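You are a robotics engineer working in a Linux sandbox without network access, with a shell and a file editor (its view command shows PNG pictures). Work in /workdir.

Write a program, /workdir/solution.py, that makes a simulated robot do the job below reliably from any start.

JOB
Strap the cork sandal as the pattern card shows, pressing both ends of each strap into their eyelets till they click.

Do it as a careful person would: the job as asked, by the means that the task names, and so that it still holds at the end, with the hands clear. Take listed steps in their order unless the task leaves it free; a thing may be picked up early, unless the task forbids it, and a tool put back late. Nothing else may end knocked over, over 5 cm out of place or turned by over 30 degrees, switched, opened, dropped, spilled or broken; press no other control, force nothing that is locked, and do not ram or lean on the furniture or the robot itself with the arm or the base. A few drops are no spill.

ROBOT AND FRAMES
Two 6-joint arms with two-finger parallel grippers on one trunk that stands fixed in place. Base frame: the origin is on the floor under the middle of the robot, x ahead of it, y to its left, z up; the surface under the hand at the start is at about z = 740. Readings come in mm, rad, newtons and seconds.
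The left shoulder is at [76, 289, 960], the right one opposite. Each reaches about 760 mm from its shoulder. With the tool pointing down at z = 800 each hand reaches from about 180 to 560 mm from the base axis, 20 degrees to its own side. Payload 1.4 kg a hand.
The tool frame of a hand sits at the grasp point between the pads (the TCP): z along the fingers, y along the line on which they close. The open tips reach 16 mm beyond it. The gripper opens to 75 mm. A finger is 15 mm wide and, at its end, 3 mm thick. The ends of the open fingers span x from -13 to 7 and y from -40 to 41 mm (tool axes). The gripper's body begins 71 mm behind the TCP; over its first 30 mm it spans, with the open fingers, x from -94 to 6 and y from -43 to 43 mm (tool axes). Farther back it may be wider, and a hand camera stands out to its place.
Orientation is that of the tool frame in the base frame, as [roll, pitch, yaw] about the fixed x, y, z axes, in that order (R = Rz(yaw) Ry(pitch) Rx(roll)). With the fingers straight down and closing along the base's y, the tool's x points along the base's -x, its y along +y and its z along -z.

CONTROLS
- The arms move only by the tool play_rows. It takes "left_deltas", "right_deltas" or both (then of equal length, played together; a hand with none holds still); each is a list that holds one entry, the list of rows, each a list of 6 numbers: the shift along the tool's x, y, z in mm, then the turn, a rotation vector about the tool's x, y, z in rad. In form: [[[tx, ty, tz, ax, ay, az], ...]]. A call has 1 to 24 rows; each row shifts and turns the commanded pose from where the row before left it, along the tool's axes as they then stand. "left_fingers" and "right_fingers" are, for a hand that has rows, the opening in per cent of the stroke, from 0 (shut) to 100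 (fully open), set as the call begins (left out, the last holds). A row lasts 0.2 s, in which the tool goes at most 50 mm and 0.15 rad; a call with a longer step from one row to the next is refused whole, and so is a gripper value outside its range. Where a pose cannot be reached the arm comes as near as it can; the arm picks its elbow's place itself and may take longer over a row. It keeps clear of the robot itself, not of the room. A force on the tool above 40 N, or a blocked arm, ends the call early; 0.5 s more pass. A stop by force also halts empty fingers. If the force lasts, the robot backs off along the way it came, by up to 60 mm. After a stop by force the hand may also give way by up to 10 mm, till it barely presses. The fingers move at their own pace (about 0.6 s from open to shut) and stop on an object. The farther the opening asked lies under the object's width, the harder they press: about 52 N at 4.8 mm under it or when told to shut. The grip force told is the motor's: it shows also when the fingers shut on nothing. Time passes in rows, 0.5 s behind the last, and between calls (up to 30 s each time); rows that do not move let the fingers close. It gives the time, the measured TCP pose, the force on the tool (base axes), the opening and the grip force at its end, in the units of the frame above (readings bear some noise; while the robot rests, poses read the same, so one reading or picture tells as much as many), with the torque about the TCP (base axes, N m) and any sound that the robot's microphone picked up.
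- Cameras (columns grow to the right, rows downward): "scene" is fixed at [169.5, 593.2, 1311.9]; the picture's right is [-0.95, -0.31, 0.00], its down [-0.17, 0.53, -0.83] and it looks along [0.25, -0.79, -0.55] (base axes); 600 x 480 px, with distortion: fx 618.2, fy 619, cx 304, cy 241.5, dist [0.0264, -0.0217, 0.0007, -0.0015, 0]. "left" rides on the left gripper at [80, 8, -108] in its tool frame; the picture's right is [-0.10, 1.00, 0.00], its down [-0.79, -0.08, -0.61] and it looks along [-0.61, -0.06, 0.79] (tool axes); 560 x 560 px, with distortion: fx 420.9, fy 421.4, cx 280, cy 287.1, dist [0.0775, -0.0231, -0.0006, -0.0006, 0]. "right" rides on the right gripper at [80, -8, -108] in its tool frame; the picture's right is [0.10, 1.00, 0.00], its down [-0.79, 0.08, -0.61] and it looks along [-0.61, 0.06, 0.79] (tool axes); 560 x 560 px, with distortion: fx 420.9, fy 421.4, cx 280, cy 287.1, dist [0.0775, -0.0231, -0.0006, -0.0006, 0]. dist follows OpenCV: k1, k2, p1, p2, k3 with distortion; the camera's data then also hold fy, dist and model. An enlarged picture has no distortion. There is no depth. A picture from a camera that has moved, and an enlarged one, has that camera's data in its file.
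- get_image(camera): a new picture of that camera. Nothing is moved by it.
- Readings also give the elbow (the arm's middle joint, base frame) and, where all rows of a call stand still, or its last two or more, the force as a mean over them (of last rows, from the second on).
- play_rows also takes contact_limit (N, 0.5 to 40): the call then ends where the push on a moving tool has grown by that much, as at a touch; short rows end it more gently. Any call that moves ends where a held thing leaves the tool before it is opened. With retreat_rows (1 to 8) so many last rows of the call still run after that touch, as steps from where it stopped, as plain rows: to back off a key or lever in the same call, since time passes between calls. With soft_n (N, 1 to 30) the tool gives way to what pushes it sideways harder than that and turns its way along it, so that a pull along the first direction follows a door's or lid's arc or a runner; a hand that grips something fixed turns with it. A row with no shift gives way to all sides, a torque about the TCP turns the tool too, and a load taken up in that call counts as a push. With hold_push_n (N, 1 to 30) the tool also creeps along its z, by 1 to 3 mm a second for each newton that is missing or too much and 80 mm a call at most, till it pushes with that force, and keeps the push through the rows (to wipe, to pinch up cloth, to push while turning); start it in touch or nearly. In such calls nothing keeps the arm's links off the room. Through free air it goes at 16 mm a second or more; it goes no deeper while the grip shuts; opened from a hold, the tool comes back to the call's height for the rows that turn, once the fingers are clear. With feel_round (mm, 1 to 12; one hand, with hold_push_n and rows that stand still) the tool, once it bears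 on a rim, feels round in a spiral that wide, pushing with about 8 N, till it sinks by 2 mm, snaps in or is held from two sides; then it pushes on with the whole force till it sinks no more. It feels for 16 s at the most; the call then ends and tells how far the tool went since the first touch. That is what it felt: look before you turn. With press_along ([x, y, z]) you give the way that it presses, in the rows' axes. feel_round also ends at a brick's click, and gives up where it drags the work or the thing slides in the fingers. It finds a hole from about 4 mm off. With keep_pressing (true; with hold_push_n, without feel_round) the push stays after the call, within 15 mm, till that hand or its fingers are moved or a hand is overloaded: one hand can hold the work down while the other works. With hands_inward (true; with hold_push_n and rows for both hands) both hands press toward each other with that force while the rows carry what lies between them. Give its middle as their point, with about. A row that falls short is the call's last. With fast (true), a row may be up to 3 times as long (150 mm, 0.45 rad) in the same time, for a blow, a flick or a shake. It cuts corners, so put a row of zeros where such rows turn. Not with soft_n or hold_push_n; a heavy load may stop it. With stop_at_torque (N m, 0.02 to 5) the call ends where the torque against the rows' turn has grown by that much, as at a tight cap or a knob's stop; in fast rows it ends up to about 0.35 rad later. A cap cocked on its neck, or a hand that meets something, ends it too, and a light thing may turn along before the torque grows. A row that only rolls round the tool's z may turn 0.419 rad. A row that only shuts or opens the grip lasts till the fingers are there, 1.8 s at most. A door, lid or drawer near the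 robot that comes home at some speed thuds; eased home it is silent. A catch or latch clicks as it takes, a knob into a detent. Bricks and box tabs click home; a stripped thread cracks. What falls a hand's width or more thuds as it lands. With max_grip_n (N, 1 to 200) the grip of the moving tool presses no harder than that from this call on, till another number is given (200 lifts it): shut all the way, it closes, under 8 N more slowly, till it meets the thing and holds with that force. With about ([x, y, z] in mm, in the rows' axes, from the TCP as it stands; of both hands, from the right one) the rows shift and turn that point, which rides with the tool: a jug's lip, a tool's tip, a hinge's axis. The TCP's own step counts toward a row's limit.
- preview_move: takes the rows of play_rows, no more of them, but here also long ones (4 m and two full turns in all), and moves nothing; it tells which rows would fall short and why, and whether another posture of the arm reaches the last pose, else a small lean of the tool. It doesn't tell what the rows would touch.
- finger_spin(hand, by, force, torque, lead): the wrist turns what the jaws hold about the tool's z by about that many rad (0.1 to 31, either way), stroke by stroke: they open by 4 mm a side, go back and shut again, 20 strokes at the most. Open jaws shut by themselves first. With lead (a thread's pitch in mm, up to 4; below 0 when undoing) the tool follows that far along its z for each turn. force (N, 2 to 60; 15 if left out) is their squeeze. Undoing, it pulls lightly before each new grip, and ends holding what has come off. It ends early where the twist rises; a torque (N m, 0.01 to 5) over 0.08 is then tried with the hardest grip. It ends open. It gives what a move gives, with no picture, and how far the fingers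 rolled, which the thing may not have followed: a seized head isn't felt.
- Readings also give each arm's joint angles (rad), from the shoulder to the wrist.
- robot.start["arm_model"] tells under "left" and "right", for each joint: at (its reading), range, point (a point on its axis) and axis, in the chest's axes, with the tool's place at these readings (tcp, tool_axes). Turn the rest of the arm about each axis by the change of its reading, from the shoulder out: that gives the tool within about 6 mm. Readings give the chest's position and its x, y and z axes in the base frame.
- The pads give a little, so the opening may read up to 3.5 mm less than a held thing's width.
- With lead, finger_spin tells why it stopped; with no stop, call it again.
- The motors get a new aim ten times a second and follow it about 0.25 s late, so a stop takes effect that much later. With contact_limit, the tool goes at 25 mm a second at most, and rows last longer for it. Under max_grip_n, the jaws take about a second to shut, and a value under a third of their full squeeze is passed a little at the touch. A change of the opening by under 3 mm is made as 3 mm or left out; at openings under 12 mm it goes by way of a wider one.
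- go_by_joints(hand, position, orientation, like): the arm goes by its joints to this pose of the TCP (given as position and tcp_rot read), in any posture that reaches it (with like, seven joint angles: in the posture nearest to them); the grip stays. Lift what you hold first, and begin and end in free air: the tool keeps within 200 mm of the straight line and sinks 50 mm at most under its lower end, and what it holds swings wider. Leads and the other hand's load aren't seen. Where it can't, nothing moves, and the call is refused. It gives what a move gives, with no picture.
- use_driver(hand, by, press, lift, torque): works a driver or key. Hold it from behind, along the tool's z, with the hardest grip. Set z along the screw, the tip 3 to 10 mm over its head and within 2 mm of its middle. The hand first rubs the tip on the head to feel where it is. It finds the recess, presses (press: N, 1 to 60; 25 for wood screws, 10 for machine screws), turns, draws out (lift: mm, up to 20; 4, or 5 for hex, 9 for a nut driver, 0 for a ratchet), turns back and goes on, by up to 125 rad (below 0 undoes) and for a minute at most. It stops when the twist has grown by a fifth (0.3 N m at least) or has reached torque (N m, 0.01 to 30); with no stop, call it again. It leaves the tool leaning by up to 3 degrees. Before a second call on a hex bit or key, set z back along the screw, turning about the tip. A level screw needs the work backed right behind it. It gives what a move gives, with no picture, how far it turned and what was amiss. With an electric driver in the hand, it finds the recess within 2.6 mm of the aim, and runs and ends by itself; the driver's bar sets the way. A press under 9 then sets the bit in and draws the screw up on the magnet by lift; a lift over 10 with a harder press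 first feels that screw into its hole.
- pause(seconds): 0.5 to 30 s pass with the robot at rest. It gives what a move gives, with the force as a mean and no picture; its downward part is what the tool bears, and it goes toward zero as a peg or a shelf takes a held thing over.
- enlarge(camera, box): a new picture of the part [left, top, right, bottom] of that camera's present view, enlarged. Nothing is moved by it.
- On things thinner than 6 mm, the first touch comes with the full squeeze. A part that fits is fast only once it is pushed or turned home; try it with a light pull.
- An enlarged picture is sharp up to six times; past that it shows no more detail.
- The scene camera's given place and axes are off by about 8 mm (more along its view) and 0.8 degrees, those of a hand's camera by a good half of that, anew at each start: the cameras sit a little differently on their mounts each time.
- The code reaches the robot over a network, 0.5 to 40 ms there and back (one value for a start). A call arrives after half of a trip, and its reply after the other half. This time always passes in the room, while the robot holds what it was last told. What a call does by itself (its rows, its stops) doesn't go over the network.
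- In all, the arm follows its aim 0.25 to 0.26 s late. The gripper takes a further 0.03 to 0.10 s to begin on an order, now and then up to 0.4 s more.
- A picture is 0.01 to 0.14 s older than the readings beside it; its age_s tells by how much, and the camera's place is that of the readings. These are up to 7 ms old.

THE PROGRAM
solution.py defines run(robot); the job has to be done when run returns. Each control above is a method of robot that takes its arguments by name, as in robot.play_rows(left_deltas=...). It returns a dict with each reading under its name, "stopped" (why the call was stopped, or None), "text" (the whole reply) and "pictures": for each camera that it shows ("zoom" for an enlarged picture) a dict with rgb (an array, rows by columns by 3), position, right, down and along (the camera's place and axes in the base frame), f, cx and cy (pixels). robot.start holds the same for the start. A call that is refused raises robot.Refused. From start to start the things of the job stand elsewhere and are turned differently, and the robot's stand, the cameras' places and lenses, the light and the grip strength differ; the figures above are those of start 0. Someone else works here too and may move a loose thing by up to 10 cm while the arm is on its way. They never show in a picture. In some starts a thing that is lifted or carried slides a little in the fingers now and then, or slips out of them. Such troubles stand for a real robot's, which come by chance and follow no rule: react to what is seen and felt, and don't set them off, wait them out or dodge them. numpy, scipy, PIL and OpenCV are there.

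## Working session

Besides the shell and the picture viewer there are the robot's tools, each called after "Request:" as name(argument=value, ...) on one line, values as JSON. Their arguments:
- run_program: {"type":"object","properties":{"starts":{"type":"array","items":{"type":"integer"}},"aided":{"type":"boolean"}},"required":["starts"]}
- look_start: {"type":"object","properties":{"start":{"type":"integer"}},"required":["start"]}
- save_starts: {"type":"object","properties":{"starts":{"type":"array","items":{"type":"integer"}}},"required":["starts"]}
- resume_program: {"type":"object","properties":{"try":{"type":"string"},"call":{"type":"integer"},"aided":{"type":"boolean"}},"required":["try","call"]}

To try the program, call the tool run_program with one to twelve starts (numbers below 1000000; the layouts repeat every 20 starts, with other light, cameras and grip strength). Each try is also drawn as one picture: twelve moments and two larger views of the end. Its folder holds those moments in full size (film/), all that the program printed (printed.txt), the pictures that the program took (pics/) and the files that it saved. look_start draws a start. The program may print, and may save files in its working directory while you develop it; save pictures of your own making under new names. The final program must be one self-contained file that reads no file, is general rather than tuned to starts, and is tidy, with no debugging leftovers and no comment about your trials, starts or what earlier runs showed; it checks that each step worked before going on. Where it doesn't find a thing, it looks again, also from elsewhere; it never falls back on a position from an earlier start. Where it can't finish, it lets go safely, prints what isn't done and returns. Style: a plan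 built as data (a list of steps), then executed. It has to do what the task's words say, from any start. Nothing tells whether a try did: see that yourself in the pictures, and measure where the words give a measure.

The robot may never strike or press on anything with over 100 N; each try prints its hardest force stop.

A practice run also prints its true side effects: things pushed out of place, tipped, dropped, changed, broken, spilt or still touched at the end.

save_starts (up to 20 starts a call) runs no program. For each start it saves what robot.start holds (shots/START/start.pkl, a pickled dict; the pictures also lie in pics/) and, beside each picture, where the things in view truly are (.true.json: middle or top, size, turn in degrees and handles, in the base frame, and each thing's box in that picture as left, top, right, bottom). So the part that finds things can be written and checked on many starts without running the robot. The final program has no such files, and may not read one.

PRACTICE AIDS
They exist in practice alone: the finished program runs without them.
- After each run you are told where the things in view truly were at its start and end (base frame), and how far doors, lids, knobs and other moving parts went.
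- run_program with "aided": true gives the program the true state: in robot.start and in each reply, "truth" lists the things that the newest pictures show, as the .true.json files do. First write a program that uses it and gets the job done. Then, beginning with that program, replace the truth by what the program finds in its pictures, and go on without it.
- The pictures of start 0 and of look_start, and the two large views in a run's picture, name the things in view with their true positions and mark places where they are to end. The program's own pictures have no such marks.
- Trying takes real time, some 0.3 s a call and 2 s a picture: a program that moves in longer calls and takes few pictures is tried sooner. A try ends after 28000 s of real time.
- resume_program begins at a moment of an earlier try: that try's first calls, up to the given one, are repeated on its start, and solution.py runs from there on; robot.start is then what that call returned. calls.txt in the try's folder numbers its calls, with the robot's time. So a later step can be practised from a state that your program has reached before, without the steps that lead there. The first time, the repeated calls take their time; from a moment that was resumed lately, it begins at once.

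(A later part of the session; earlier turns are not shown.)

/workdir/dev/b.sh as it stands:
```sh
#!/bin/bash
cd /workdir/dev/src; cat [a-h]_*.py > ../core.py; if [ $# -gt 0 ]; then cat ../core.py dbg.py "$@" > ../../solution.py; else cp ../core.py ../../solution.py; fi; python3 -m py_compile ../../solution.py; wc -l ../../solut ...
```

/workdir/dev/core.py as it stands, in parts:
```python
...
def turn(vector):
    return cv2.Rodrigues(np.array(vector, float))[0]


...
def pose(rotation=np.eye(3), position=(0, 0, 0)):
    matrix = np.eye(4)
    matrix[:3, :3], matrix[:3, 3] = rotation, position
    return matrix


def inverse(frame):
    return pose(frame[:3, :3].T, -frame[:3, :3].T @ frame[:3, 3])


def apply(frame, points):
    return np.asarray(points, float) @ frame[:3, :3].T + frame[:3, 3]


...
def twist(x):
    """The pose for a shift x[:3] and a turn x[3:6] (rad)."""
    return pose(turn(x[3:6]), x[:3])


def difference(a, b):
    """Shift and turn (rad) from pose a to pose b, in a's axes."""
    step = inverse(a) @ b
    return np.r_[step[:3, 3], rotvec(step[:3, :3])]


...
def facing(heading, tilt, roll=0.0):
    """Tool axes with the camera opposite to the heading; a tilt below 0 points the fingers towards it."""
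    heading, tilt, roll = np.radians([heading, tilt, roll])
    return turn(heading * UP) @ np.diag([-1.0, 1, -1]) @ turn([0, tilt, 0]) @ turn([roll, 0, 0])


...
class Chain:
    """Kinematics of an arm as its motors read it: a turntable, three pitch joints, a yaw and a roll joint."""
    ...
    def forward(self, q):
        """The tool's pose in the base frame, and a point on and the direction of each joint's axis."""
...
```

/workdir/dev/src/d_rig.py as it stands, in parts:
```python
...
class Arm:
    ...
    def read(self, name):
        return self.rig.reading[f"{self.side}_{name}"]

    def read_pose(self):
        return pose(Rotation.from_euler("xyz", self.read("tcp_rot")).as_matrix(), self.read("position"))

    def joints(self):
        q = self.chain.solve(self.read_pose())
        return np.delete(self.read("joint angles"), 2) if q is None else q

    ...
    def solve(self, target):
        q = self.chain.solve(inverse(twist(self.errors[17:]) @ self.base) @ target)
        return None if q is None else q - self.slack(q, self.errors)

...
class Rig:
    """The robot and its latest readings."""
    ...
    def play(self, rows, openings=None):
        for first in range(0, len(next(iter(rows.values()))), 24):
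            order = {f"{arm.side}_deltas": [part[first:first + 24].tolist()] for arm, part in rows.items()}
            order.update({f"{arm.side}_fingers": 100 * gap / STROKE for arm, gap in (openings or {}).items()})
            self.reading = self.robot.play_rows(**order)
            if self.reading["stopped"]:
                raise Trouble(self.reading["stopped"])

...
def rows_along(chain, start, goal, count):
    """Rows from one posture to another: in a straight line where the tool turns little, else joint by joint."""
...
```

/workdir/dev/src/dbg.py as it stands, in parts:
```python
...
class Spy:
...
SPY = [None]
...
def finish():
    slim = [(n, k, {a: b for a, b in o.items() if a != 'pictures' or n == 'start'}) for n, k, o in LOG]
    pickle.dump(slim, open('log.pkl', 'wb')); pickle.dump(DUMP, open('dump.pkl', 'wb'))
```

```bash
cd /workdir && cat dev/src/e_cal.py dev/src/dbg.py dev/src/x1.py dev/p0.py dev/trk.py
```

```text
# ------------------------------------------------------------------------------------------- calibration

def clearance(tool):
    """How far the hand keeps from the level of the sole's top and from the card, which leans back behind the toe."""
    x, _, z = apply(tool, HAND_CORNERS).T
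    return min(z.min(), ((145 - x) * 0.91 + (z - TABLE) * 0.42).min())


def clear_way(arm, start, goal):
    return all(clearance(arm.tool(start + share * (goal - start))) > 25 for share in np.linspace(0, 1, 9))


def rest_pose(arm):
    """Out of the other hand's way and high above everything on the table."""
    return twist(arm.errors[17:]) @ arm.base @ pose(facing(0, -10), [290, 270 * arm.sign, TABLE_IN_BASE + 230])


def retire(rig, *arms):
    """Takes hands to rest, upwards first."""
    low = {arm: shifted(arm.tool(), (130 - arm.tool()[2, 3]) * UP) for arm in arms if arm.tool()[2, 3] < 110}
    low = {arm: target for arm, target in low.items() if arm.margin(target) > 0.02}
    if low:
        rig.move(low, tries=1)
    rig.move({arm: rest_pose(arm) for arm in arms}, tries=1)


def locate_sole(rig):
    """Finds the sole roughly, with any camera and from several places, and makes its frame the arms' frame."""
    middle = pose(position=[-400, 0, TABLE - TABLE_IN_BASE])
    pictures = rig.reading["pictures"]
    for arm in rig.left, rig.right:
        arm.base, arm.errors[17:] = middle, 0
    for heading in (None, 25, 50):
        if heading:
            rig.move({arm: pose(facing(-arm.sign * heading, 0), rest_pose(arm)[:3, 3]) for arm in (rig.left, rig.right)})
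            pictures = {name: rig.robot.get_image(camera=name)["pictures"][name] for name in pictures}
        for name in ("scene", "left", "right"):
            view = View(pictures[name], middle @ given_frame(pictures[name]))
            frame, _, share = fit_sole(view, search_sole(view, 260, range(-45, 46, 3)))
            sole = view.frame @ inverse(frame)
            if share > 0.45 and sole[2, 2] > 0.98 and abs(sole[2, 3]) < 50:
                sole = pose(turn(np.radians(heading_of(sole[:3, 0])) * UP), sole[:3, 3] * [1, 1, 0])
                rig.left.base = rig.right.base = inverse(sole) @ middle
                return
    raise Trouble("the sole was not found")


def sight_sole(arm, view, reach):
    """Adds a view of the sole to what the arm knows; tells whether the sole was seen near where it should be."""
    guess = search_sole(view, reach, range(-9, 10, 3)) if reach else view.frame
    frame, covariance, share = fit_sole(view, guess)
    if share < 0.35 or np.linalg.norm(difference(frame, view.frame)[3:]) > 0.2:
        return False
    pivot = np.eye(6)
    pivot[:3, 3:] = np.cross(np.eye(3), [0, 0, 150])
    looseness = pivot @ np.diag(np.r_[[0.4] * 3, [0.0015] * 3] ** 2) @ pivot.T
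    weight = np.linalg.inv(np.linalg.cholesky(0.5 * covariance + looseness))
    arm.sole_sights.append((arm.joints(), frame, weight))
    return True


def viewpoints(arm, ray, target, distances):
    """All safe postures from which a ray of the camera (in its axes) meets the target."""
    postures = []
    for heading, tilt, roll, distance in itertools.product(range(-120, 121, 15), (-30, -15, 0, 15, 30, 45),
                                                           (-20, 0, 20), distances):
        tool = placing(facing(heading, tilt, roll), apply(arm.eye(), distance * unit(ray)), target)
        camera = tool @ arm.eye()
        q = arm.solve(tool)
        if arm.chain.margin(q) > 0.15 and clearance(tool) > 45 and camera[2, 3] > 0.5 * distance:
            postures.append(q)
    return postures


def visit(arm, q):
    if not clear_way(arm, arm.joints(), q):
        arm.move(rest_pose(arm), tries=1)
    arm.move(arm.tool(q), tries=1)


def calibrate(arm):
    """Looks at the sole from postures as unlike as can be, and at each fingertip against the cork."""
    postures = viewpoints(arm, np.array([0, -0.25, 1.0]), np.zeros(3), (230, 290))
    if not postures:
        raise Trouble("the sole is out of reach")
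    chosen = [min(postures, key=lambda q: np.linalg.norm(q - arm.joints()))]
    for _ in range(7):
        chosen.append(max(postures, key=lambda q: min(np.linalg.norm((q - c) * [2, 2, 1, 1, 1.5, 0.6]) for c in chosen)))
    while chosen:
        chosen.sort(key=lambda q: np.abs(q - arm.joints()).max())
        visit(arm, chosen.pop(0))
        if sight_sole(arm, arm.view(), 60 if len(arm.sole_sights) < 3 else 30):
            arm.learn()
    if len(arm.sole_sights) < 5:
        raise Trouble(f"the {arm.side} camera saw too little of the sole")
    for side in (1, -1):
        tip = TIP + [0, side * arm.read("grip_width") / 2, 0]
        postures = viewpoints(arm, apply(inverse(arm.eye()), tip), np.array([50.0, 0, 0]), (235, 260))
        postures.sort(key=lambda q: np.abs(q - arm.joints()).max())
        for q in postures[::10][:4]:
            visit(arm, q)
            sight_sole(arm, arm.view(), 0)
            view = arm.zoom(apply(arm.tool(), tip), 15)
            view.frame = arm.eye()
            pixel = find_fingertip(view, tip)
            if pixel is not None:
                arm.tip_sights.append((view, tip, pixel))
                break
        else:
            raise Trouble(f"a fingertip of the {arm.side} hand was not seen")
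    arm.learn()


# ---- development wrapper
import pickle, time, traceback
np.set_printoptions(precision=2, suppress=True, linewidth=200)
LOG = []; DUMP = []
class Spy:
    def __init__(s, robot):
        s.r = robot; s.start = robot.start; s.Refused = robot.Refused; s.n = 0; s.truth = robot.start.get('truth'); LOG.append(('start', {}, robot.start))
    def __getattr__(s, name):
        def call(**k):
            o = getattr(s.r, name)(**k); s.n += 1; LOG.append((name, k, o))
            if name in ('get_image', 'enlarge'): s.truth = o.get('truth')
            x = [l for l in o['text'].split('\n') if not l.startswith(('left', 'right', 'chest', 't:', 'truth', 'stops so'))]
            if x and name == 'play_rows': print('   [%d]' % s.n, x)
            return o
        return call
SPY = [None]
def plain(v):
    if isinstance(v, View): return dict(view=True, rgb=v.rgb.astype(np.uint8), frame=v.frame.copy(), focal=v.focal, centre=v.centre, dist=v.dist)
    if isinstance(v, (list, tuple)): return [plain(x) for x in v]
    if isinstance(v, Arm): return v.side
    if type(v).__name__ == 'End': return dict(end=True, **v.__dict__)
    return v.copy() if isinstance(v, np.ndarray) else v
def dumped(name):
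    f = globals()[name]
    def g(*a, **k):
        rec = dict(name=name, args=plain(a), kw=k, n=SPY[0].n, truth=SPY[0].truth); DUMP.append(rec)
        r = f(*a, **k); rec['out'] = plain(r); return r
    globals()[name] = g
def finish():
    slim = [(n, k, {a: b for a, b in o.items() if a != 'pictures' or n == 'start'}) for n, k, o in LOG]
    pickle.dump(slim, open('log.pkl', 'wb')); pickle.dump(DUMP, open('dump.pkl', 'wb'))
dumped('find_fingertip')
def run(robot):
    robot = SPY[0] = Spy(robot); rig = Rig(robot)
    try:
        locate_sole(rig); print(inverse(rig.left.base)[:3,3])
        retire(rig, rig.left, rig.right)
        for arm in rig.left, rig.right:
            calibrate(arm); print(arm.side, len(arm.sole_sights), arm.errors/arm.SPREAD, inverse(twist(arm.errors[17:])@arm.base)[:3,3], robot.n, rig.reading['t'], time.process_time())
            DUMP.append(dict(name='cal', side=arm.side, base=arm.base, sights=arm.sole_sights, errors=arm.errors))
            retire(rig, arm)
    except Exception: traceback.print_exc()
    finish()
def extra(o): return [l for l in o['text'].split('\n') if not l.startswith(('left','right','chest','t:','truth'))]
KJ=np.array([300,260,200,12,12,12.])
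def jac(K,q):
    a,B,P,A=K.fk(q,True); return np.vstack([np.cross(A,a-P).T/1000,A.T])
def press(b,A,fmax=28,look=None):
    h=A.h; K=A.K; q0=A.q(); qc,_=K.ik(*b.cmd[h],q0); t0,T0=A.true(); F=np.array(b.last[h+'_force']); 
    for i,f in enumerate(list(np.arange(4,fmax,1.5))+[fmax]*3):
        q=A.q(); Jm=jac(K,q); dF=np.array([0,0,f])-F
        step=np.r_[-0.4*dF[:2],-np.clip(0.6*dF[2],0,3),0,0,0]
        qc=qc+Jm.T@step/KJ
        t,T=A.true(); e=np.r_[0,0,0,0.5*logR(T0@T.T)]; qc=qc+np.linalg.solve(Jm,e)
        o=b.go(h,*K.fk(qc),still=3); F=np.array(o.get(h+'_mean force',o[h+'_force']))
        t,T=A.true(); print(i,f,np.round(t-t0,1),np.round(np.degrees(logR(T@T0.T)),1),F,o[h+'_torque'],extra(o))
        if look and i%2: look()
        if o['stopped'] or 'click' in o['text']: break
    for k in (0.5,1): b.go(h,*K.fk(qc+(A.q()-qc)*k),still=1)
import pickle,sys
exec(open('dev/core.py').read())
np.set_printoptions(precision=2,suppress=True,linewidth=200)
L=pickle.load(open(sys.argv[1]+'/log.pkl','rb')); last=L[0][2]
P=lambda o,h:pose(Rotation.from_euler('xyz',o[h+'_tcp_rot']).as_matrix(),o[h+'_position'])
cmd={h:P(last,h) for h in('left','right')}
lo,hi=(int(sys.argv[2]),int(sys.argv[3])) if len(sys.argv)>2 else (0,9999)
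for i,(n,k,o) in enumerate(L):
    if n!='play_rows': continue
    for h in('left','right'):
        if h+'_deltas' in k:
            for r in k[h+'_deltas'][0]: cmd[h]=cmd[h]@twist(np.array(r))
            d=difference(cmd[h],P(o,h))
            if lo<=i<=hi: print(i,h[0],len(k[h+'_deltas'][0]),o['t'],o[h+'_position'],'err',cmd[h][:3,:3]@d[:3],np.degrees(d[3:]),np.delete(o[h+'_joint angles'],2),o[h+'_force'],o[h+'_grip_width'],o['stopped'] or '')
```

```bash
cd /workdir && python3 dev/trk.py runs/013_start0; python3 dev/trk.py runs/013_start2 | tail -8; cat runs/013_start0/printed.txt | tail -30; python3 -c "
import pickle
s=pickle.load(open('shots/0/start.pkl','rb')); print(s['arm_model']['left']); print(s['text'])"
```

```text
1 l 6 5.7 [291.1, 270.5, 969.7] err [ 1.1  0.5 -0.3] [-0.38  0.38 -0.37] [ 0.12 -0.14  1.98  1.13  1.6   0.13] [4.7, -1.3, 1.4] 75.0 
1 r 6 5.7 [288.4, -269.4, 970.4] err [-1.6  0.6  0.4] [0.16 0.43 0.37] [ 0.13 -0.14  1.98  1.14  1.59  0.13] [3.4, 0.6, 2.8] 75.0 
2 l 9 8.4 [295.5, 17.0, 907.3] err [0.42 2.36 0.83] [-0.27  0.19 -0.03] [0.73 0.27 1.85 0.7  1.28 0.19] [-3.4, 3.0, -0.1] 75.0 
4 l 8 11.2 [254.4, 17.4, 881.4] err [-1.26  0.88 -0.93] [ 0.39  0.48 -0.28] [ 1.1   0.03  2.29  0.25  1.8  -0.18] [3.1, -4.9, 0.0] 75.0 
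6 l 10 14.3 [394.0, 35.0, 884.6] err [2.77 1.8  1.03] [-0.49  0.21 -0.27] [ 0.53  0.77  1.18  1.26  0.96 -1.16] [2.0, -0.8, 0.9] 75.0 
8 l 12 17.1 [320.6, -44.3, 848.0] err [ 40.11  43.02 -14.64] [ 17.42 -14.1   -7.1 ] [ 1.1   0.9   1.12  1.22  1.81 -0.93] [-3.2, 9.1, 0.5] 75.0 
1 l 8 6.1 [288.2, 270.6, 968.6] err [-1.8   0.59 -1.4 ] [0.28 0.2  0.09] [ 0.12 -0.15  1.99  1.13  1.58  0.11] [2.9, -0.6, 1.7] 75.0 
1 r 8 6.1 [289.8, -268.3, 971.2] err [-0.2   1.69  1.2 ] [-0.15  0.32 -0.32] [ 0.13 -0.14  1.98  1.14  1.59  0.12] [-5.0, -1.4, -2.3] 75.0 
2 l 11 9.1 [436.4, -8.8, 880.0] err [-0.88  0.95 -1.38] [-0.25 -0.06 -0.23] [0.58 0.57 1.56 0.46 1.26 0.05] [-5.3, 3.8, -0.5] 75.0 
4 l 6 11.3 [431.8, -95.9, 853.2] err [ 0.75 -0.83  1.69] [ 0.52 -0.11  0.2 ] [0.93 0.89 1.12 0.65 1.97 0.12] [-6.8, 8.8, -1.2] 75.0 
6 l 8 13.9 [379.3, -82.1, 878.8] err [ 0.43  1.37 -0.12] [-0.33  0.12  0.45] [0.91 0.54 1.62 0.44 1.89 0.99] [4.2, -5.5, 0.1] 75.0 
8 l 5 15.6 [381.6, -134.1, 883.4] err [ 0.9  13.2   1.91] [3.37 3.85 6.82] [1.01 0.81 1.13 0.86 2.06 1.47] [-4.2, 9.2, -0.6] 75.0 
[332.6  -70.78 772.  ]
Traceback (most recent call last):
  File "solution.py", line 590, in run
    calibrate(arm); print(arm.side, len(arm.sole_sights), arm.errors/arm.SPREAD, inverse(twist(arm.errors[17:])@arm.base)[:3,3], robot.n, rig.reading['t'], time.process_time())
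    ~~~~~~~~~^^^^^
  File "solution.py", line 529, in calibrate
    visit(arm, chosen.pop(0))
    ~~~~~^^^^^^^^^^^^^^^^^^^^
  File "solution.py", line 516, in visit
    arm.move(arm.tool(q), tries=1)
    ~~~~~~~~^^^^^^^^^^^^^^^^^^^^^^
  File "solution.py", line 381, in move
    self.rig.move({self: target}, **options)
    ~~~~~~~~~~~~~^^^^^^^^^^^^^^^^^^^^^^^^^^^
  File "solution.py", line 424, in move
    raise Trouble("a hand fell short of its pose")
<run_path>.Trouble: a hand fell short of its pose
{'at': [0.60545, 0.38729, 0.0, 1.39818, 1.35036, 1.56416, 0.60057], 'range': [[-2.58309, 3.01942], [-1.53589, 2.05949], [0.0, 0.0], [0.03491, 3.05433], [-1.53589, 1.53589], [0.03491, 3.10669], [-2.05949, 2.05949]], 'point': [[60.0, 300.0, -40.9], [76.4, 288.6, 0.0], [76.4, 288.6, 0.0], [158.4, 231.8, 244.4], [365.8, 88.3, 250.8], [398.6, 65.6, 177.1], [366.1, 87.8, 141.5]], 'axis': [[0.0, 0.0, -1.0], [0.5692, 0.8222, 0.0], [0.0, 0.0, 0.0], [0.5692, 0.8222, 0.0], [0.5692, 0.8222, 0.0], [0.8222, -0.5692, 0.0057], [-0.0009, 0.0087, 1.0]], 'slides': [False, False, False, False, False, False, False], 'tcp': [322.3, 86.9, 10.5], 'tool_axes': [[-1.0, 0.0049, -0.0009], [0.0049, 1.0, -0.0087], [0.0009, -0.0087, -1.0]]}
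t: 0.0
left_position: [322.2, 86.8, 970.5]
left_tcp_rot: [-3.133, 0.002, 3.137]
left_force: [0.6, 0.4, -0.4]
left_torque: [-0.04, 0.0, 0.01]
left_grip_width: 75.0
left_gripper_force: 0.1
left_joint angles: [0.606, 0.387, 0.0, 1.398, 1.351, 1.564, 0.6]
left_elbow: [158.1, 231.9, 1204.0]
right_position: [278.3, -184.5, 1016.2]
right_tcp_rot: [3.135, 0.002, -3.138]
right_force: [-0.6, -1.1, -0.5]
right_torque: [0.02, 0.01, 0.0]
right_grip_width: 75.0
right_gripper_force: 0.1
right_joint angles: [0.412, 0.059, 0.0, 1.62, 1.457, 1.566, 0.408]
right_elbow: [93.0, -286.0, 1224.1]
chest position: [-0.1, -0.0, 959.8]
chest axes: [[1.0, 0.0, 0.0], [0.0, 1.0, 0.0], [0.0, 0.0, 1.0]]
```

View /workdir/start0/pics/000_scene.png

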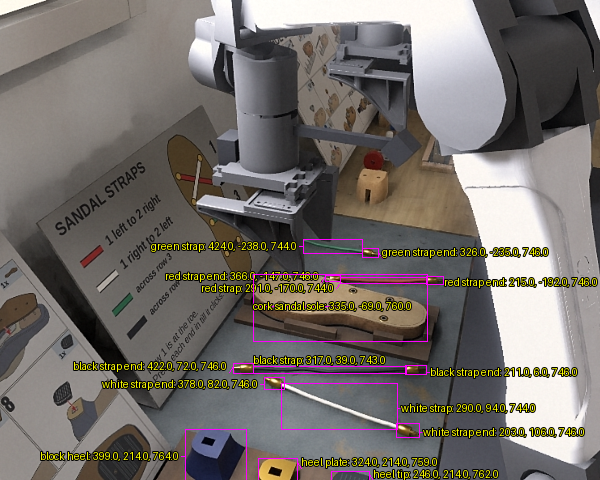

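```bash
cd /workdir && cat > dev/src/x2.py <<'EOF'
def run(robot):
    robot = SPY[0] = Spy(robot); rig = Rig(robot); L,R=rig.left,rig.right
    cmd={a:a.read_pose() for a in (L,R)}
    def go(tg,prev=False):
        for count in itertools.count(1):
            rows={a:rows_along(a.chain,a.chain.solve(cmd[a]),a.chain.solve(t),count) for a,t in tg.items()}
            if all(np.linalg.norm(p.reshape(-1,2,3)/[[35],[0.12]],axis=2).max()<=1 for p in rows.values()): break
        if prev:
            o=robot.preview_move(**{a.side+'_deltas':[r[:24].tolist()] for a,r in rows.items()}); print('PREVIEW',o['text'][:600], [k for k in o]); 
        rig.play(rows); cmd.update(tg)
        for a in (L,R):
            d=difference(cmd[a],a.read_pose()); print(' ',a.side,a.read('position'),'err',cmd[a][:3,:3]@d[:3],np.degrees(d[3:]),a.joints(),a.read('elbow'),a.read('force'))
    try:
        q0=np.array([0.53,0.77,1.18,1.26,0.96,-1.16])
        go({R:pose(facing(0,-10),[290,-270,970]),L:L.chain.forward(q0)[0]})
        T=L.chain.forward(np.array([1.1,0.9,1.12,1.22,1.81,-0.93]))[0]
        T=pose(T[:3,:3]@turn(-np.radians([17.42,-14.1,-7.1])),T[:3,3]-[40,43,-14.6]); print(L.chain.solve(T))
        go({L:T},True)
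        go({R:pose(facing(-40,-10),[300,-520,970])})
        go({L:T@twist([0.1,0,0,0,0,0])},True)
        go({L:pose(facing(0,0),[330,100,950])})
        print('two hands')
        for x,y in ((335,-69),(485,-119),(385,31)):
            go({L:pose(facing(78,45),[x+30,y+30,900]),R:pose(facing(40,-40),[x-20,y-200,900])},True)
            for d in (130,100,80,60):
                print('d',d); go({R:pose(facing(40,-40),[x+10,y+30-d,880])},True)
            go({R:pose(facing(40,-40),[x-20,y-200,900])})
    except Exception: traceback.print_exc()
    finish()
EOF
dev/b.sh x2.py
```

```text
611 ../../solution.py
```

Request:
run_program(starts=[0])

```text
start 0: the program ran to its end; ended at 23 s after 20 calls; force stops 0; side effects: sa card is still touched; picture: runs/014_start0/film.png
truly, at the start (base frame, mm): red strap middle [291.0, -170.0, 744.0]; red strap end middle [215.0, -192.0, 746.0], turned -73.0 degrees; red strap end middle [366.0, -147.0, 746.0], turned -73.0 degrees; white strap middle [290.0, 94.0, 744.0]; white strap end middle [203.0, 106.0, 746.0], turned -98.0 degrees; white strap end middle [378.0, 82.0, 746.0], turned -98.0 degrees; green strap middle [424.0, -238.0, 744.0]; green strap end middle [326.0, -235.0, 746.0], turned -92.0 degrees; green strap end middle [522.0, -240.0, 746.0], turned -92.0 degrees; black strap middle [317.0, 39.0, 743.0]; black strap end middle [211.0, 6.0, 746.0], turned -73.0 degrees; black strap end middle [422.0, 72.0, 746.0], turned -73.0 degrees; heel plate middle [324.0, 214.0, 759.0], turned 180.0 degrees; heel tip middle [246.0, 214.0, 762.0], turned 180.0 degrees; block heel middle [399.0, 214.0, 764.0], turned 180.0 degrees; cork sandal sole middle [335.0, -69.0, 760.0], turned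 0.0 degrees
truly, at the end (base frame, mm): red strap middle [291.0, -170.0, 744.0]; red strap end middle [366.0, -147.0, 746.0], turned -73.0 degrees; white strap middle [290.0, 94.0, 744.0]; white strap end middle [203.0, 106.0, 746.0], turned -98.0 degrees; white strap end middle [378.0, 82.0, 746.0], turned -98.0 degrees; green strap middle [424.0, -238.0, 744.0]; green strap end middle [522.0, -240.0, 746.0], turned -92.0 degrees; black strap middle [317.0, 39.0, 743.0]; black strap end middle [211.0, 6.0, 746.0], turned -73.0 degrees; black strap end middle [422.0, 72.0, 746.0], turned -73.0 degrees; pattern card middle [572.0, -21.0, 864.0], turned -93.0 degrees; cork sandal sole middle [335.0, -69.0, 760.0], turned 0.0 degrees; block heel middle [399.0, 214.0, 764.0], turned 180.0 degrees; heel plate middle [324.0, 214.0, 759.0], turned 180.0 degrees; heel tip middle [246.0, 214.0, 762.0], turned 180.0 degrees; parts board middle [325.0, 262.0, 752.0], turned -90.0 degrees
.9, 1221.0] [-2.5, -1.2, 1.3]
d 100
PREVIEW every row is in reach ['stopped', 'text', 'every row is in reach', 'pictures']
  left [401.3, 23.9, 847.5] err [ 36.3  62.9 -52.5] [ -5.54   9.73 -20.24] [0.31 0.75 1.8  0.56 0.6  2.01] [250.9, 239.1, 1152.9] [1.4, 0.9, 1.4]
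  right [343.2, -139.2, 878.4] err [-1.8 -0.2 -1.6] [-0.29  0.47 -0.24] [ 0.46 -0.1   2.45  0.11  1.42 -0.19] [54.1, -302.9, 1223.1] [-3.7, -2.6, 0.4]
d 80
PREVIEW every row is in reach ['stopped', 'text', 'every row is in reach', 'pictures']
  left [401.3, 23.9, 847.5] err [ 36.3  62.9 -52.5] [ -5.54   9.73 -20.24] [0.31 0.75 1.8  0.56 0.6  2.01] [250.9, 239.1, 1152.9] [1.1, 0.4, -0.2]
  right [342.7, -120.1, 879.2] err [-2.3 -1.1 -0.8] [-0.29  0.47 -0.24] [ 0.53 -0.07  2.42  0.11  1.46 -0.14] [61.0, -299.0, 1223.0] [-3.1, -1.9, -0.1]
d 60
PREVIEW every row is in reach ['stopped', 'text', 'every row is in reach', 'pictures']
  left [401.3, 23.9, 847.5] err [ 36.3  62.9 -52.5] [ -5.54   9.73 -20.24] [0.31 0.75 1.8  0.56 0.6  2.01] [250.9, 239.1, 1152.9] [0.9, 0.9, 0.0]
  right [342.8, -99.8, 877.5] err [-2.2 -0.8 -2.5] [-0.29  0.58 -0.24] [ 0.59 -0.02  2.39  0.09  1.5  -0.09] [70.9, -291.8, 1224.0] [-3.5, -3.2, 0.6]
  left [401.2, 23.9, 847.5] err [ 36.2  62.9 -52.5] [ -5.45   9.75 -20.31] [0.31 0.75 1.8  0.55 0.6  2.01] [250.9, 239.1, 1152.9] [0.7, 0.5, 0.6]
  right [314.4, -269.1, 898.6] err [-0.6 -0.1 -1.4] [0.22 0.41 0.16] [-0.08 -0.37  2.53  0.44  1.11 -0.64] [-14.9, -294.0, 1206.1] [0.6, 1.3, -3.2]
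PREVIEW left hand would fall short: row 5 (row 5: the arm can't take that pose from this posture; short by 5.0 mm and 0.0 rad; no clear posture reaches the last pose from here) ['stopped', 'text', 'left hand would fall short', 'pictures']
   [20] ['the left forearm leant on something, up to 11 N', 'stopped in row 3 (left hand): the arm was blocked (forearm on something outside); the commanded pose is now the measured one']
Traceback (most recent call last):
  File "solution.py", line 606, in run
    go({L:pose(facing(78,45),[x+30,y+30,900]),R:pose(facing(40,-40),[x-20,y-200,900])},True)
    ~~^^^^^^^^^^^^^^^^^^^^^^^^^^^^^^^^^^^^^^^^^^^^^^^^^^^^^^^^^^^^^^^^^^^^^^^^^^^^^^^^^^^^^^
  File "solution.py", line 592, in go
    rig.play(rows); cmd.update(tg)
    ~~~~~~~~^^^^^^
  File "solution.py", line 405, in play
    raise Trouble(self.reading["stopped"])
<run_path>.Trouble: stopped in row 3 (left hand): the arm was blocked (forearm on something outside); the commanded pose is now the measured one
```

```bash
cd /workdir && head -30 runs/014_start0/printed.txt
```

```text
  left [391.1, 34.3, 883.5] err [0.32 0.54 0.75] [ 0.02  0.19 -0.38] [ 0.53  0.77  1.17  1.27  0.96 -1.16] [236.0, 197.1, 1149.0] [-6.4, 2.6, -0.7]
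  right [289.1, -269.4, 970.2] err [-0.9  0.6  0.2] [0.13 0.49 0.2 ] [ 0.13 -0.14  1.98  1.14  1.59  0.13] [43.1, -302.1, 1221.0] [2.5, 1.0, 2.6]
[ 1.33  0.96  1.1   1.2   2.17 -0.83]
PREVIEW left hand would fall short: row 9, 10, 11, 12 (row 9: the arm would meet the other arm; short by 8.0 mm and 0.07 rad; no clear posture reaches the last pose from here; it does with the tool turned by [-0.192, 0.157, -0.07] rad about the base axes) ['stopped', 'text', 'left hand would fall short', 'pictures']
  left [319.0, -43.2, 849.1] err [ 40.72  45.22 -13.46] [ 17.68 -14.25  -7.11] [ 1.09  0.89  1.13  1.22  1.81 -0.93] [163.0, 99.1, 1126.2] [-0.1, -0.1, 1.7]
  right [289.0, -269.5, 970.2] err [-1.   0.5  0.2] [0.13 0.49 0.2 ] [ 0.12 -0.14  1.98  1.14  1.59  0.13] [43.1, -302.1, 1221.0] [2.6, 1.8, 1.3]
  left [319.0, -43.3, 848.9] err [ 40.72  45.12 -13.66] [ 17.62 -14.25  -7.11] [ 1.1   0.89  1.13  1.22  1.81 -0.93] [163.0, 99.1, 1126.2] [-0.3, 1.7, 1.5]
  right [300.7, -518.6, 971.5] err [0.7 1.4 1.5] [ 0.51 -0.08  0.08] [-0.73  0.21  1.61  1.14  1.57 -0.03] [115.1, -348.7, 1218.0] [-3.6, 4.8, -2.2]
PREVIEW every row is in reach ['stopped', 'text', 'every row is in reach', 'pictures']
  left [319.0, -43.3, 848.8] err [ 40.68  45.04 -13.81] [ 17.62 -14.25  -7.11] [ 1.1   0.89  1.13  1.22  1.81 -0.93] [163.1, 99.0, 1125.0] [-1.0, 0.9, 1.6]
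  right [300.4, -519.5, 971.3] err [0.4 0.5 1.3] [ 0.51 -0.08  0.08] [-0.73  0.21  1.61  1.14  1.57 -0.03] [114.9, -350.0, 1217.9] [-3.4, 3.8, -1.4]
  left [358.4, 162.0, 895.5] err [ 28.4  62.  -54.5] [  5.89  20.17 -10.25] [0.27 0.68 1.37 1.39 1.35 0.42] [238.9, 250.1, 1165.1] [6.7, -1.4, 0.1]
  right [300.7, -519.6, 971.4] err [0.7 0.4 1.4] [ 0.51 -0.2   0.08] [-0.73  0.21  1.61  1.14  1.57 -0.03] [114.9, -350.0, 1217.9] [-2.5, 2.5, -0.8]
two hands
PREVIEW every row is in reach ['stopped', 'text', 'every row is in reach', 'pictures']
  left [401.5, 23.9, 847.7] err [ 36.5  62.9 -52.3] [ -5.48   9.72 -20.24] [0.31 0.75 1.8  0.56 0.6  2.01] [250.9, 239.1, 1152.9] [2.5, 1.0, -0.3]
  right [313.0, -269.2, 900.1] err [-2.  -0.2  0.1] [-0.01  0.58  0.38] [-0.08 -0.37  2.53  0.45  1.11 -0.64] [-16.0, -294.0, 1206.0] [4.0, -1.7, 1.0]
d 130
PREVIEW every row is in reach ['stopped', 'text', 'every row is in reach', 'pictures']
  left [401.4, 23.9, 847.5] err [ 36.4  62.9 -52.5] [ -5.54   9.73 -20.24] [0.31 0.75 1.8  0.56 0.6  2.01] [250.9, 239.1, 1152.9] [1.6, 0.9, 0.3]
  right [341.7, -168.0, 880.4] err [-3.3  1.   0.4] [-0.29  0.41 -0.24] [ 0.36 -0.16  2.49  0.15  1.35 -0.27] [39.8, -307.9, 1221.0] [-2.5, -1.2, 1.3]
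d 100
PREVIEW every row is in reach ['stopped', 'text', 'every row is in reach', 'pictures']
  left [401.3, 23.9, 847.5] err [ 36.3  62.9 -52.5] [ -5.54   9.73 -20.24] [0.31 0.75 1.8  0.56 0.6  2.01] [250.9, 239.1, 1152.9] [1.4, 0.9, 1.4]
  right [343.2, -139.2, 878.4] err [-1.8 -0.2 -1.6] [-0.29  0.47 -0.24] [ 0.46 -0.1   2.45  0.11  1.42 -0.19] [54.1, -302.9, 1223.1] [-3.7, -2.6, 0.4]
d 80
PREVIEW every row is in reach ['stopped', 'text', 'every row is in reach', 'pictures']
  left [401.3, 23.9, 847.5] err [ 36.3  62.9 -52.5] [ -5.54   9.73 -20.24] [0.31 0.75 1.8  0.56 0.6  2.01] [250.9, 239.1, 1152.9] [1.1, 0.4, -0.2]
  right [342.7, -120.1, 879.2] err [-2.3 -1.1 -0.8] [-0.29  0.47 -0.24] [ 0.53 -0.07  2.42  0.11  1.46 -0.14] [61.0, -299.0, 1223.0] [-3.1, -1.9, -0.1]
d 60
```

View /workdir/runs/014_start0/film.png

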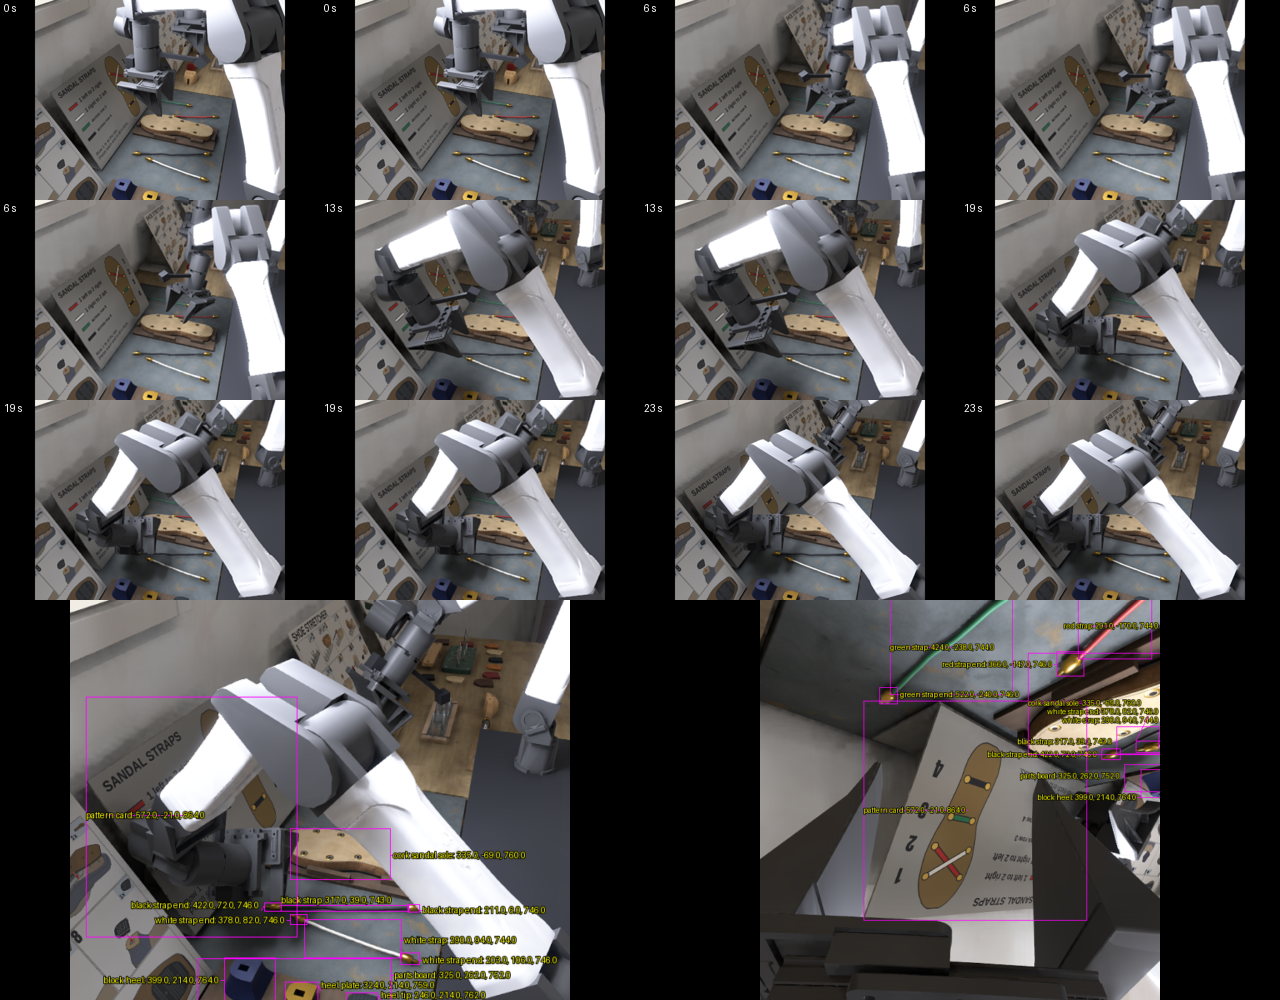

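```bash
cd /workdir && cat > dev/src/x2.py <<'EOF'
def run(robot):
    robot = SPY[0] = Spy(robot); rig = Rig(robot); L,R=rig.left,rig.right
    rng=np.random.default_rng(0); import re
    def rows(a,t):
        for count in itertools.count(1):
            r=rows_along(a.chain,a.joints(),a.chain.solve(t),count)
            if np.linalg.norm(r.reshape(-1,2,3)/[[35],[0.12]],axis=2).max()<=1: return r
    def go(tg):
        for a,t in tg.items(): rig.play({a:rows(a,t)})
    try:
        far={L:pose(facing(0,-10),[300,330,970]),R:pose(facing(0,-10),[300,-330,970])}
        for hl,tl in ((78,45),(65,35),(-40,-40),(0,0),(30,20)):
            go(far); P=np.array([380,0,930.]); go({L:pose(facing(hl,tl),P)})
            for hr,tr,dz in ((40,-40,-50),(15,-40,-50),(70,-40,0),(-78,45,0),(0,0,0)):
                go({R:pose(facing(hr,tr),[380,-290,930+dz])})
                for dx in (-70,0,70):
                    a=R.read_pose(); b=pose(a[:3,:3],[380+dx,20,930+dz]); d=difference(a,b)
                    rr=[(d*0.4).tolist()]+[(d*0.6/23).tolist()]*23
                    o=robot.preview_move(right_deltas=[rr]); m=re.search(r'\(row (\d+): ([^;]*)',o['text'])
                    if m:
                        k=int(m[1]); T=a@twist(d*(0.4+0.6*(k-1)/23)); print(hl,tl,hr,tr,dx,'row',k,T[:3,3]-P,m[2]); DUMP.append(dict(ql=L.joints(),qr=R.chain.solve(T),why=m[2],k=k))
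                    else: print(hl,tl,hr,tr,dx,o['text'])
    except Exception: traceback.print_exc()
    finish()
EOF
dev/b.sh x2.py
```

```text
606 ../../solution.py
```

Request:
run_program(starts=[2])

```text
start 2: the program ran to its end; ended at 108 s after 115 calls; force stops 0; side effects: none; picture: runs/015_start2/film.png
truly, at the start (base frame, mm): red strap middle [509.0, -245.0, 744.0]; red strap end middle [430.0, -241.0, 746.0], turned -93.0 degrees; red strap end middle [588.0, -249.0, 746.0], turned -93.0 degrees; white strap middle [476.0, 90.0, 744.0]; white strap end middle [388.0, 89.0, 746.0], turned -89.0 degrees; white strap end middle [564.0, 93.0, 746.0], turned -89.0 degrees; green strap middle [450.0, -327.0, 744.0]; green strap end middle [359.0, -364.0, 746.0], turned -68.0 degrees; green strap end middle [540.0, -289.0, 746.0], turned -68.0 degrees; black strap middle [479.0, 18.0, 743.0]; black strap end middle [369.0, 18.0, 746.0], turned -90.0 degrees; black strap end middle [590.0, 19.0, 746.0], turned -90.0 degrees; unsoled court shoe middle [475.0, 371.0, 830.0], turned -180.0 degrees; stretcher handle middle [300.0, -538.0, 766.0], turned 90.0 degrees; leather sole middle [475.0, 495.0, 782.0], turned -180.0 degrees; spindle rest middle [300.0, -640.0, 752.0], turned -90.0 degrees
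truly, at the end (base frame, mm): red strap middle [509.0, -245.0, 744.0]; red strap end middle [430.0, -241.0, 746.0], turned -93.0 degrees; red strap end middle [588.0, -249.0, 746.0], turned -93.0 degrees; white strap middle [476.0, 90.0, 744.0]; white strap end middle [388.0, 89.0, 746.0], turned -89.0 degrees; white strap end middle [564.0, 93.0, 746.0], turned -89.0 degrees; green strap middle [450.0, -327.0, 744.0]; green strap end middle [359.0, -364.0, 746.0], turned -68.0 degrees; green strap end middle [540.0, -289.0, 746.0], turned -68.0 degrees; black strap middle [479.0, 18.0, 743.0]; black strap end middle [369.0, 18.0, 746.0], turned -90.0 degrees; black strap end middle [590.0, 19.0, 746.0], turned -90.0 degrees; heel tip middle [396.0, 164.0, 762.0], turned 180.0 degrees; heel plate middle [474.0, 164.0, 759.0], turned 180.0 degrees; block heel middle [549.0, 164.0, 764.0], turned 180.0 degrees; parts board middle [475.0, 212.0, 752.0], turned -90.0 degrees
the other arm
-40 -40 15 -40 0 row 15 [ -0.14 -52.62 -50.4 ] the arm would meet the other arm
-40 -40 15 -40 70 row 12 [ 47.9  -76.82 -50.53] the arm would meet the other arm
-40 -40 70 -40 -70 row 20 [-62.88 -12.61  -0.08] the arm would meet the other arm
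-40 -40 70 -40 0 row 21 [-0.14 -4.46 -0.06] the arm would meet the other arm
-40 -40 70 -40 70 every row is in reach
-40 -40 -78 45 -70 every row is in reach
-40 -40 -78 45 0 every row is in reach
-40 -40 -78 45 70 every row is in reach
-40 -40 0 0 -70 row 14 [-52.26 -60.95  -0.1 ] the arm would meet the other arm
-40 -40 0 0 0 row 20 [ -0.21 -12.38  -0.04] the arm would meet the other arm
-40 -40 0 0 70 row 14 [ 51.22 -60.95  -0.1 ] joint 4 at its end (1 is at the shoulder)
0 0 40 -40 -70 row 19 [-60.91 -20.11 -49.77] the arm would meet the other arm
0 0 40 -40 0 row 20 [ -0.03 -12.09 -49.81] the arm would meet the other arm
0 0 40 -40 70 row 15 [ 53.49 -52.2  -49.58] the arm would meet the other arm
0 0 15 -40 -70 row 15 [-53.73 -52.71 -50.31] the arm would meet the other arm
0 0 15 -40 0 row 17 [ -0.13 -36.55 -50.24] the arm would meet the other arm
0 0 15 -40 70 row 13 [ 49.71 -68.87 -50.37] the arm would meet the other arm
0 0 70 -40 -70 every row is in reach
0 0 70 -40 0 row 18 [ -0.06 -28.76   0.25] the arm would meet the other arm
0 0 70 -40 70 row 13 [ 49.8  -69.39   0.46] the arm would meet the other arm
0 0 -78 45 -70 every row is in reach
0 0 -78 45 0 every row is in reach
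0 0 -78 45 70 row 18 [ 59.37 -28.33  -0.05] the arm would meet the other arm
0 0 0 0 -70 row 5 [ -36.1  -133.16   -0.05] the arm would meet the other arm
0 0 0 0 0 row 5 [  -0.79 -133.16   -0.05] the arm would meet the other arm
0 0 0 0 70 row 8 [  40.11 -108.97   -0.04] the arm would meet the other arm
30 20 40 -40 -70 every row is in reach
30 20 40 -40 0 every row is in reach
30 20 40 -40 70 every row is in reach
30 20 15 -40 -70 every row is in reach
30 20 15 -40 0 row 23 [  0.02  11.9  -50.02] the arm would meet the other arm
30 20 15 -40 70 every row is in reach
30 20 70 -40 -70 every row is in reach
30 20 70 -40 0 every row is in reach
30 20 70 -40 70 every row is in reach
30 20 -78 45 -70 every row is in reach
30 20 -78 45 0 every row is in reach
30 20 -78 45 70 every row is in reach
30 20 0 0 -70 row 24 [-70.  20.   0.] the arm would meet the other arm
30 20 0 0 0 row 23 [-0.06 11.94  0.01] joint 4 at its end (1 is at the shoulder)
30 20 0 0 70 row 14 [ 51.11 -60.58   0.05] joint 4 at its end (1 is at the shoulder)
```

```bash
cd /workdir && head -36 runs/015_start2/printed.txt; cat > dev/t15.py <<'EOF'
import pickle,sys
exec(open('dev/core.py').read())
np.set_printoptions(precision=2,suppress=True,linewidth=200)
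L=pickle.load(open('runs/015_start2/log.pkl','rb')); st=L[0][2]
D=pickle.load(open('runs/015_start2/dump.pkl','rb'))
CL,CR=Chain(st,'left'),Chain(st,'right')
def skel(C,q):
    T,P,A=C.forward(q); w=apply(T@inverse(C.tool),C.wrist)
    seg={'up':(P[1],P[2]),'fore':(P[2],P[3]),'wr':(P[3],w),'hand':(w,apply(T,[0,0,-71])),'fing':(apply(T,[0,0,-71]),apply(T,[0,0,10])),'rail':(apply(T,[-80,0,-85]),apply(T,[0,0,-85])),'cam':(apply(T,[0,0,-130]),apply(T,[88,0,-118]))}
    return {k:np.linspace(a,b,15) for k,(a,b) in seg.items()}
def near(ql,qr):
    a,b=skel(CL,ql),skel(CR,qr)
    r=sorted((np.linalg.norm(a[i][:,None]-b[j][None],axis=2).min().round(),i,j) for i in a for j in b)
    return [(int(d),i,j) for d,i,j in r[:5]]
print(near(np.array([1.09,0.89,1.13,1.22,1.81,-0.93]),np.array([0.12,-0.14,1.98,1.14,1.59,0.13])))
for d in D:
    if 'other' in d['why']: print(near(d['ql'],d['qr']))
EOF
python3 dev/t15.py
```

```text
78 45 40 -40 -70 every row is in reach
78 45 40 -40 0 row 21 [  0.1   -4.44 -49.8 ] the arm would meet the other arm
78 45 40 -40 70 every row is in reach
78 45 15 -40 -70 every row is in reach
78 45 15 -40 0 row 18 [ -0.19 -28.38 -50.42] the arm would meet the other arm
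78 45 15 -40 70 row 20 [ 62.57 -12.25 -50.28] the arm would meet the other arm
78 45 70 -40 -70 every row is in reach
78 45 70 -40 0 every row is in reach
78 45 70 -40 70 every row is in reach
78 45 -78 45 -70 every row is in reach
78 45 -78 45 0 every row is in reach
78 45 -78 45 70 every row is in reach
78 45 0 0 -70 row 17 [-57.05 -36.35  -0.15] the arm would meet the other arm
78 45 0 0 0 row 24 [ 0. 20.  0.] the arm would meet the other arm
78 45 0 0 70 row 15 [ 53.78 -52.45  -0.19] joint 4 at its end (1 is at the shoulder)
65 35 40 -40 -70 every row is in reach
65 35 40 -40 0 row 17 [  0.29 -36.13 -49.58] the arm would meet the other arm
65 35 40 -40 70 row 23 [ 68.22  11.98 -49.94] the arm would meet the other arm
65 35 15 -40 -70 every row is in reach
65 35 15 -40 0 row 14 [ -0.37 -60.45 -50.29] the arm would meet the other arm
65 35 15 -40 70 row 18 [ 58.82 -28.27 -50.17] the arm would meet the other arm
65 35 70 -40 -70 every row is in reach
65 35 70 -40 0 every row is in reach
65 35 70 -40 70 every row is in reach
65 35 -78 45 -70 every row is in reach
65 35 -78 45 0 every row is in reach
65 35 -78 45 70 every row is in reach
65 35 0 0 -70 row 17 [-57.55 -36.46  -0.38] the arm would meet the other arm
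65 35 0 0 0 row 21 [-0.14 -4.2  -0.16] the arm would meet the other arm
65 35 0 0 70 row 15 [ 53.14 -52.59  -0.49] joint 4 at its end (1 is at the shoulder)
-40 -40 40 -40 -70 row 22 [-66.21   3.96 -49.8 ] the arm would meet the other arm
-40 -40 40 -40 0 row 17 [  0.47 -36.15 -49.31] the arm would meet the other arm
-40 -40 40 -40 70 row 15 [ 54.18 -52.2  -49.11] the arm would meet the other arm
-40 -40 15 -40 -70 row 19 [-60.95 -20.34 -50.22] the arm would meet the other arm
-40 -40 15 -40 0 row 15 [ -0.14 -52.62 -50.4 ] the arm would meet the other arm
-40 -40 15 -40 70 row 12 [ 47.9  -76.82 -50.53] the arm would meet the other arm
[(151, 'rail', 'fing'), (152, 'fore', 'hand'), (152, 'wr', 'hand'), (153, 'fore', 'rail'), (153, 'wr', 'rail')]
[(25, 'fing', 'fing'), (47, 'fing', 'hand'), (47, 'fing', 'rail'), (51, 'hand', 'rail'), (57, 'rail', 'rail')]
[(37, 'fing', 'fing'), (58, 'fing', 'hand'), (61, 'fing', 'rail'), (77, 'hand', 'rail'), (85, 'rail', 'rail')]
[(27, 'fing', 'fing'), (27, 'fing', 'hand'), (31, 'fing', 'rail'), (62, 'fing', 'cam'), (65, 'cam', 'hand')]
[(61, 'cam', 'hand'), (63, 'cam', 'wr'), (65, 'fing', 'fing'), (81, 'cam', 'rail'), (84, 'cam', 'cam')]
[(8, 'fing', 'fing'), (12, 'cam', 'cam'), (22, 'cam', 'hand'), (30, 'hand', 'fing'), (38, 'fing', 'hand')]
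[(44, 'fing', 'fing'), (66, 'fing', 'rail'), (70, 'fing', 'hand'), (70, 'hand', 'rail'), (77, 'rail', 'rail')]
[(41, 'fing', 'fing'), (41, 'fing', 'hand'), (42, 'fing', 'rail'), (43, 'cam', 'wr'), (49, 'cam', 'hand')]
[(63, 'fing', 'fing'), (80, 'fing', 'hand'), (84, 'fing', 'rail'), (93, 'cam', 'rail'), (97, 'hand', 'rail')]
[(45, 'fing', 'fing'), (46, 'fing', 'hand'), (50, 'fing', 'rail'), (55, 'cam', 'wr'), (56, 'cam', 'hand')]
[(35, 'cam', 'hand'), (40, 'cam', 'wr'), (60, 'cam', 'cam'), (60, 'fing', 'fing'), (66, 'cam', 'rail')]
[(5, 'fing', 'fing'), (10, 'cam', 'cam'), (30, 'cam', 'hand'), (43, 'hand', 'fing'), (46, 'fing', 'hand')]
[(35, 'rail', 'rail'), (36, 'hand', 'rail'), (39, 'fing', 'rail'), (58, 'cam', 'rail'), (77, 'fing', 'fing')]
[(51, 'fing', 'fing'), (53, 'rail', 'rail'), (71, 'fing', 'rail'), (78, 'fing', 'hand'), (81, 'hand', 'rail')]
[(77, 'fing', 'fing'), (85, 'rail', 'rail'), (86, 'fing', 'hand'), (92, 'fing', 'rail'), (98, 'rail', 'hand')]
[(53, 'rail', 'rail'), (57, 'hand', 'rail'), (58, 'fing', 'rail'), (75, 'fing', 'fing'), (83, 'cam', 'rail')]
[(63, 'fing', 'fing'), (67, 'rail', 'rail'), (79, 'fing', 'rail'), (82, 'fing', 'hand'), (93, 'hand', 'rail')]
[(87, 'fing', 'fing'), (92, 'fing', 'hand'), (97, 'fing', 'rail'), (99, 'rail', 'hand'), (100, 'rail', 'wr')]
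[(51, 'hand', 'rail'), (55, 'fing', 'fing'), (55, 'rail', 'rail'), (66, 'wr', 'rail'), (67, 'cam', 'rail')]
[(3, 'fing', 'fing'), (3, 'rail', 'rail'), (63, 'rail', 'hand'), (65, 'hand', 'rail'), (69, 'hand', 'fing')]
[(66, 'rail', 'rail'), (68, 'rail', 'hand'), (81, 'rail', 'wr'), (82, 'fing', 'fing'), (82, 'rail', 'cam')]
[(14, 'fing', 'fing'), (19, 'rail', 'hand'), (22, 'rail', 'cam'), (26, 'rail', 'rail'), (36, 'rail', 'fing')]
[(56, 'cam', 'rail'), (62, 'fing', 'rail'), (63, 'hand', 'rail'), (65, 'rail', 'rail'), (72, 'cam', 'hand')]
[(2, 'fing', 'rail'), (8, 'hand', 'rail'), (22, 'rail', 'rail'), (34, 'fing', 'fing'), (54, 'fing', 'hand')]
[(47, 'rail', 'rail'), (64, 'fing', 'fing'), (64, 'fing', 'rail'), (66, 'hand', 'rail'), (72, 'fing', 'hand')]
[(68, 'fing', 'rail'), (69, 'hand', 'rail'), (72, 'rail', 'rail'), (74, 'cam', 'rail'), (80, 'cam', 'hand')]
[(27, 'fing', 'rail'), (29, 'hand', 'rail'), (36, 'rail', 'rail'), (46, 'fing', 'fing'), (54, 'cam', 'hand')]
[(65, 'rail', 'rail'), (68, 'fing', 'fing'), (70, 'fing', 'rail'), (71, 'fing', 'hand'), (77, 'hand', 'rail')]
[(14, 'fing', 'fing'), (23, 'cam', 'rail'), (25, 'hand', 'rail'), (31, 'rail', 'rail'), (42, 'fing', 'rail')]
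[(61, 'rail', 'rail'), (62, 'hand', 'rail'), (68, 'fing', 'fing'), (77, 'cam', 'rail'), (80, 'wr', 'rail')]
[(50, 'fing', 'fing'), (52, 'hand', 'cam'), (55, 'wr', 'cam'), (69, 'rail', 'cam'), (75, 'cam', 'cam')]
[(126, 'fing', 'rail'), (126, 'hand', 'rail'), (126, 'rail', 'rail'), (128, 'cam', 'cam'), (128, 'cam', 'hand')]
[(122, 'fing', 'fing'), (125, 'fing', 'hand'), (125, 'hand', 'fing'), (125, 'hand', 'hand'), (126, 'fing', 'rail')]
[(101, 'rail', 'hand'), (101, 'rail', 'rail'), (103, 'cam', 'cam'), (103, 'fing', 'fing'), (103, 'hand', 'cam')]
[(70, 'fing', 'rail'), (84, 'hand', 'rail'), (89, 'fing', 'fing'), (93, 'rail', 'rail'), (95, 'cam', 'hand')]
[(47, 'cam', 'hand'), (49, 'cam', 'wr'), (60, 'cam', 'cam'), (68, 'fing', 'rail'), (73, 'hand', 'rail')]
```

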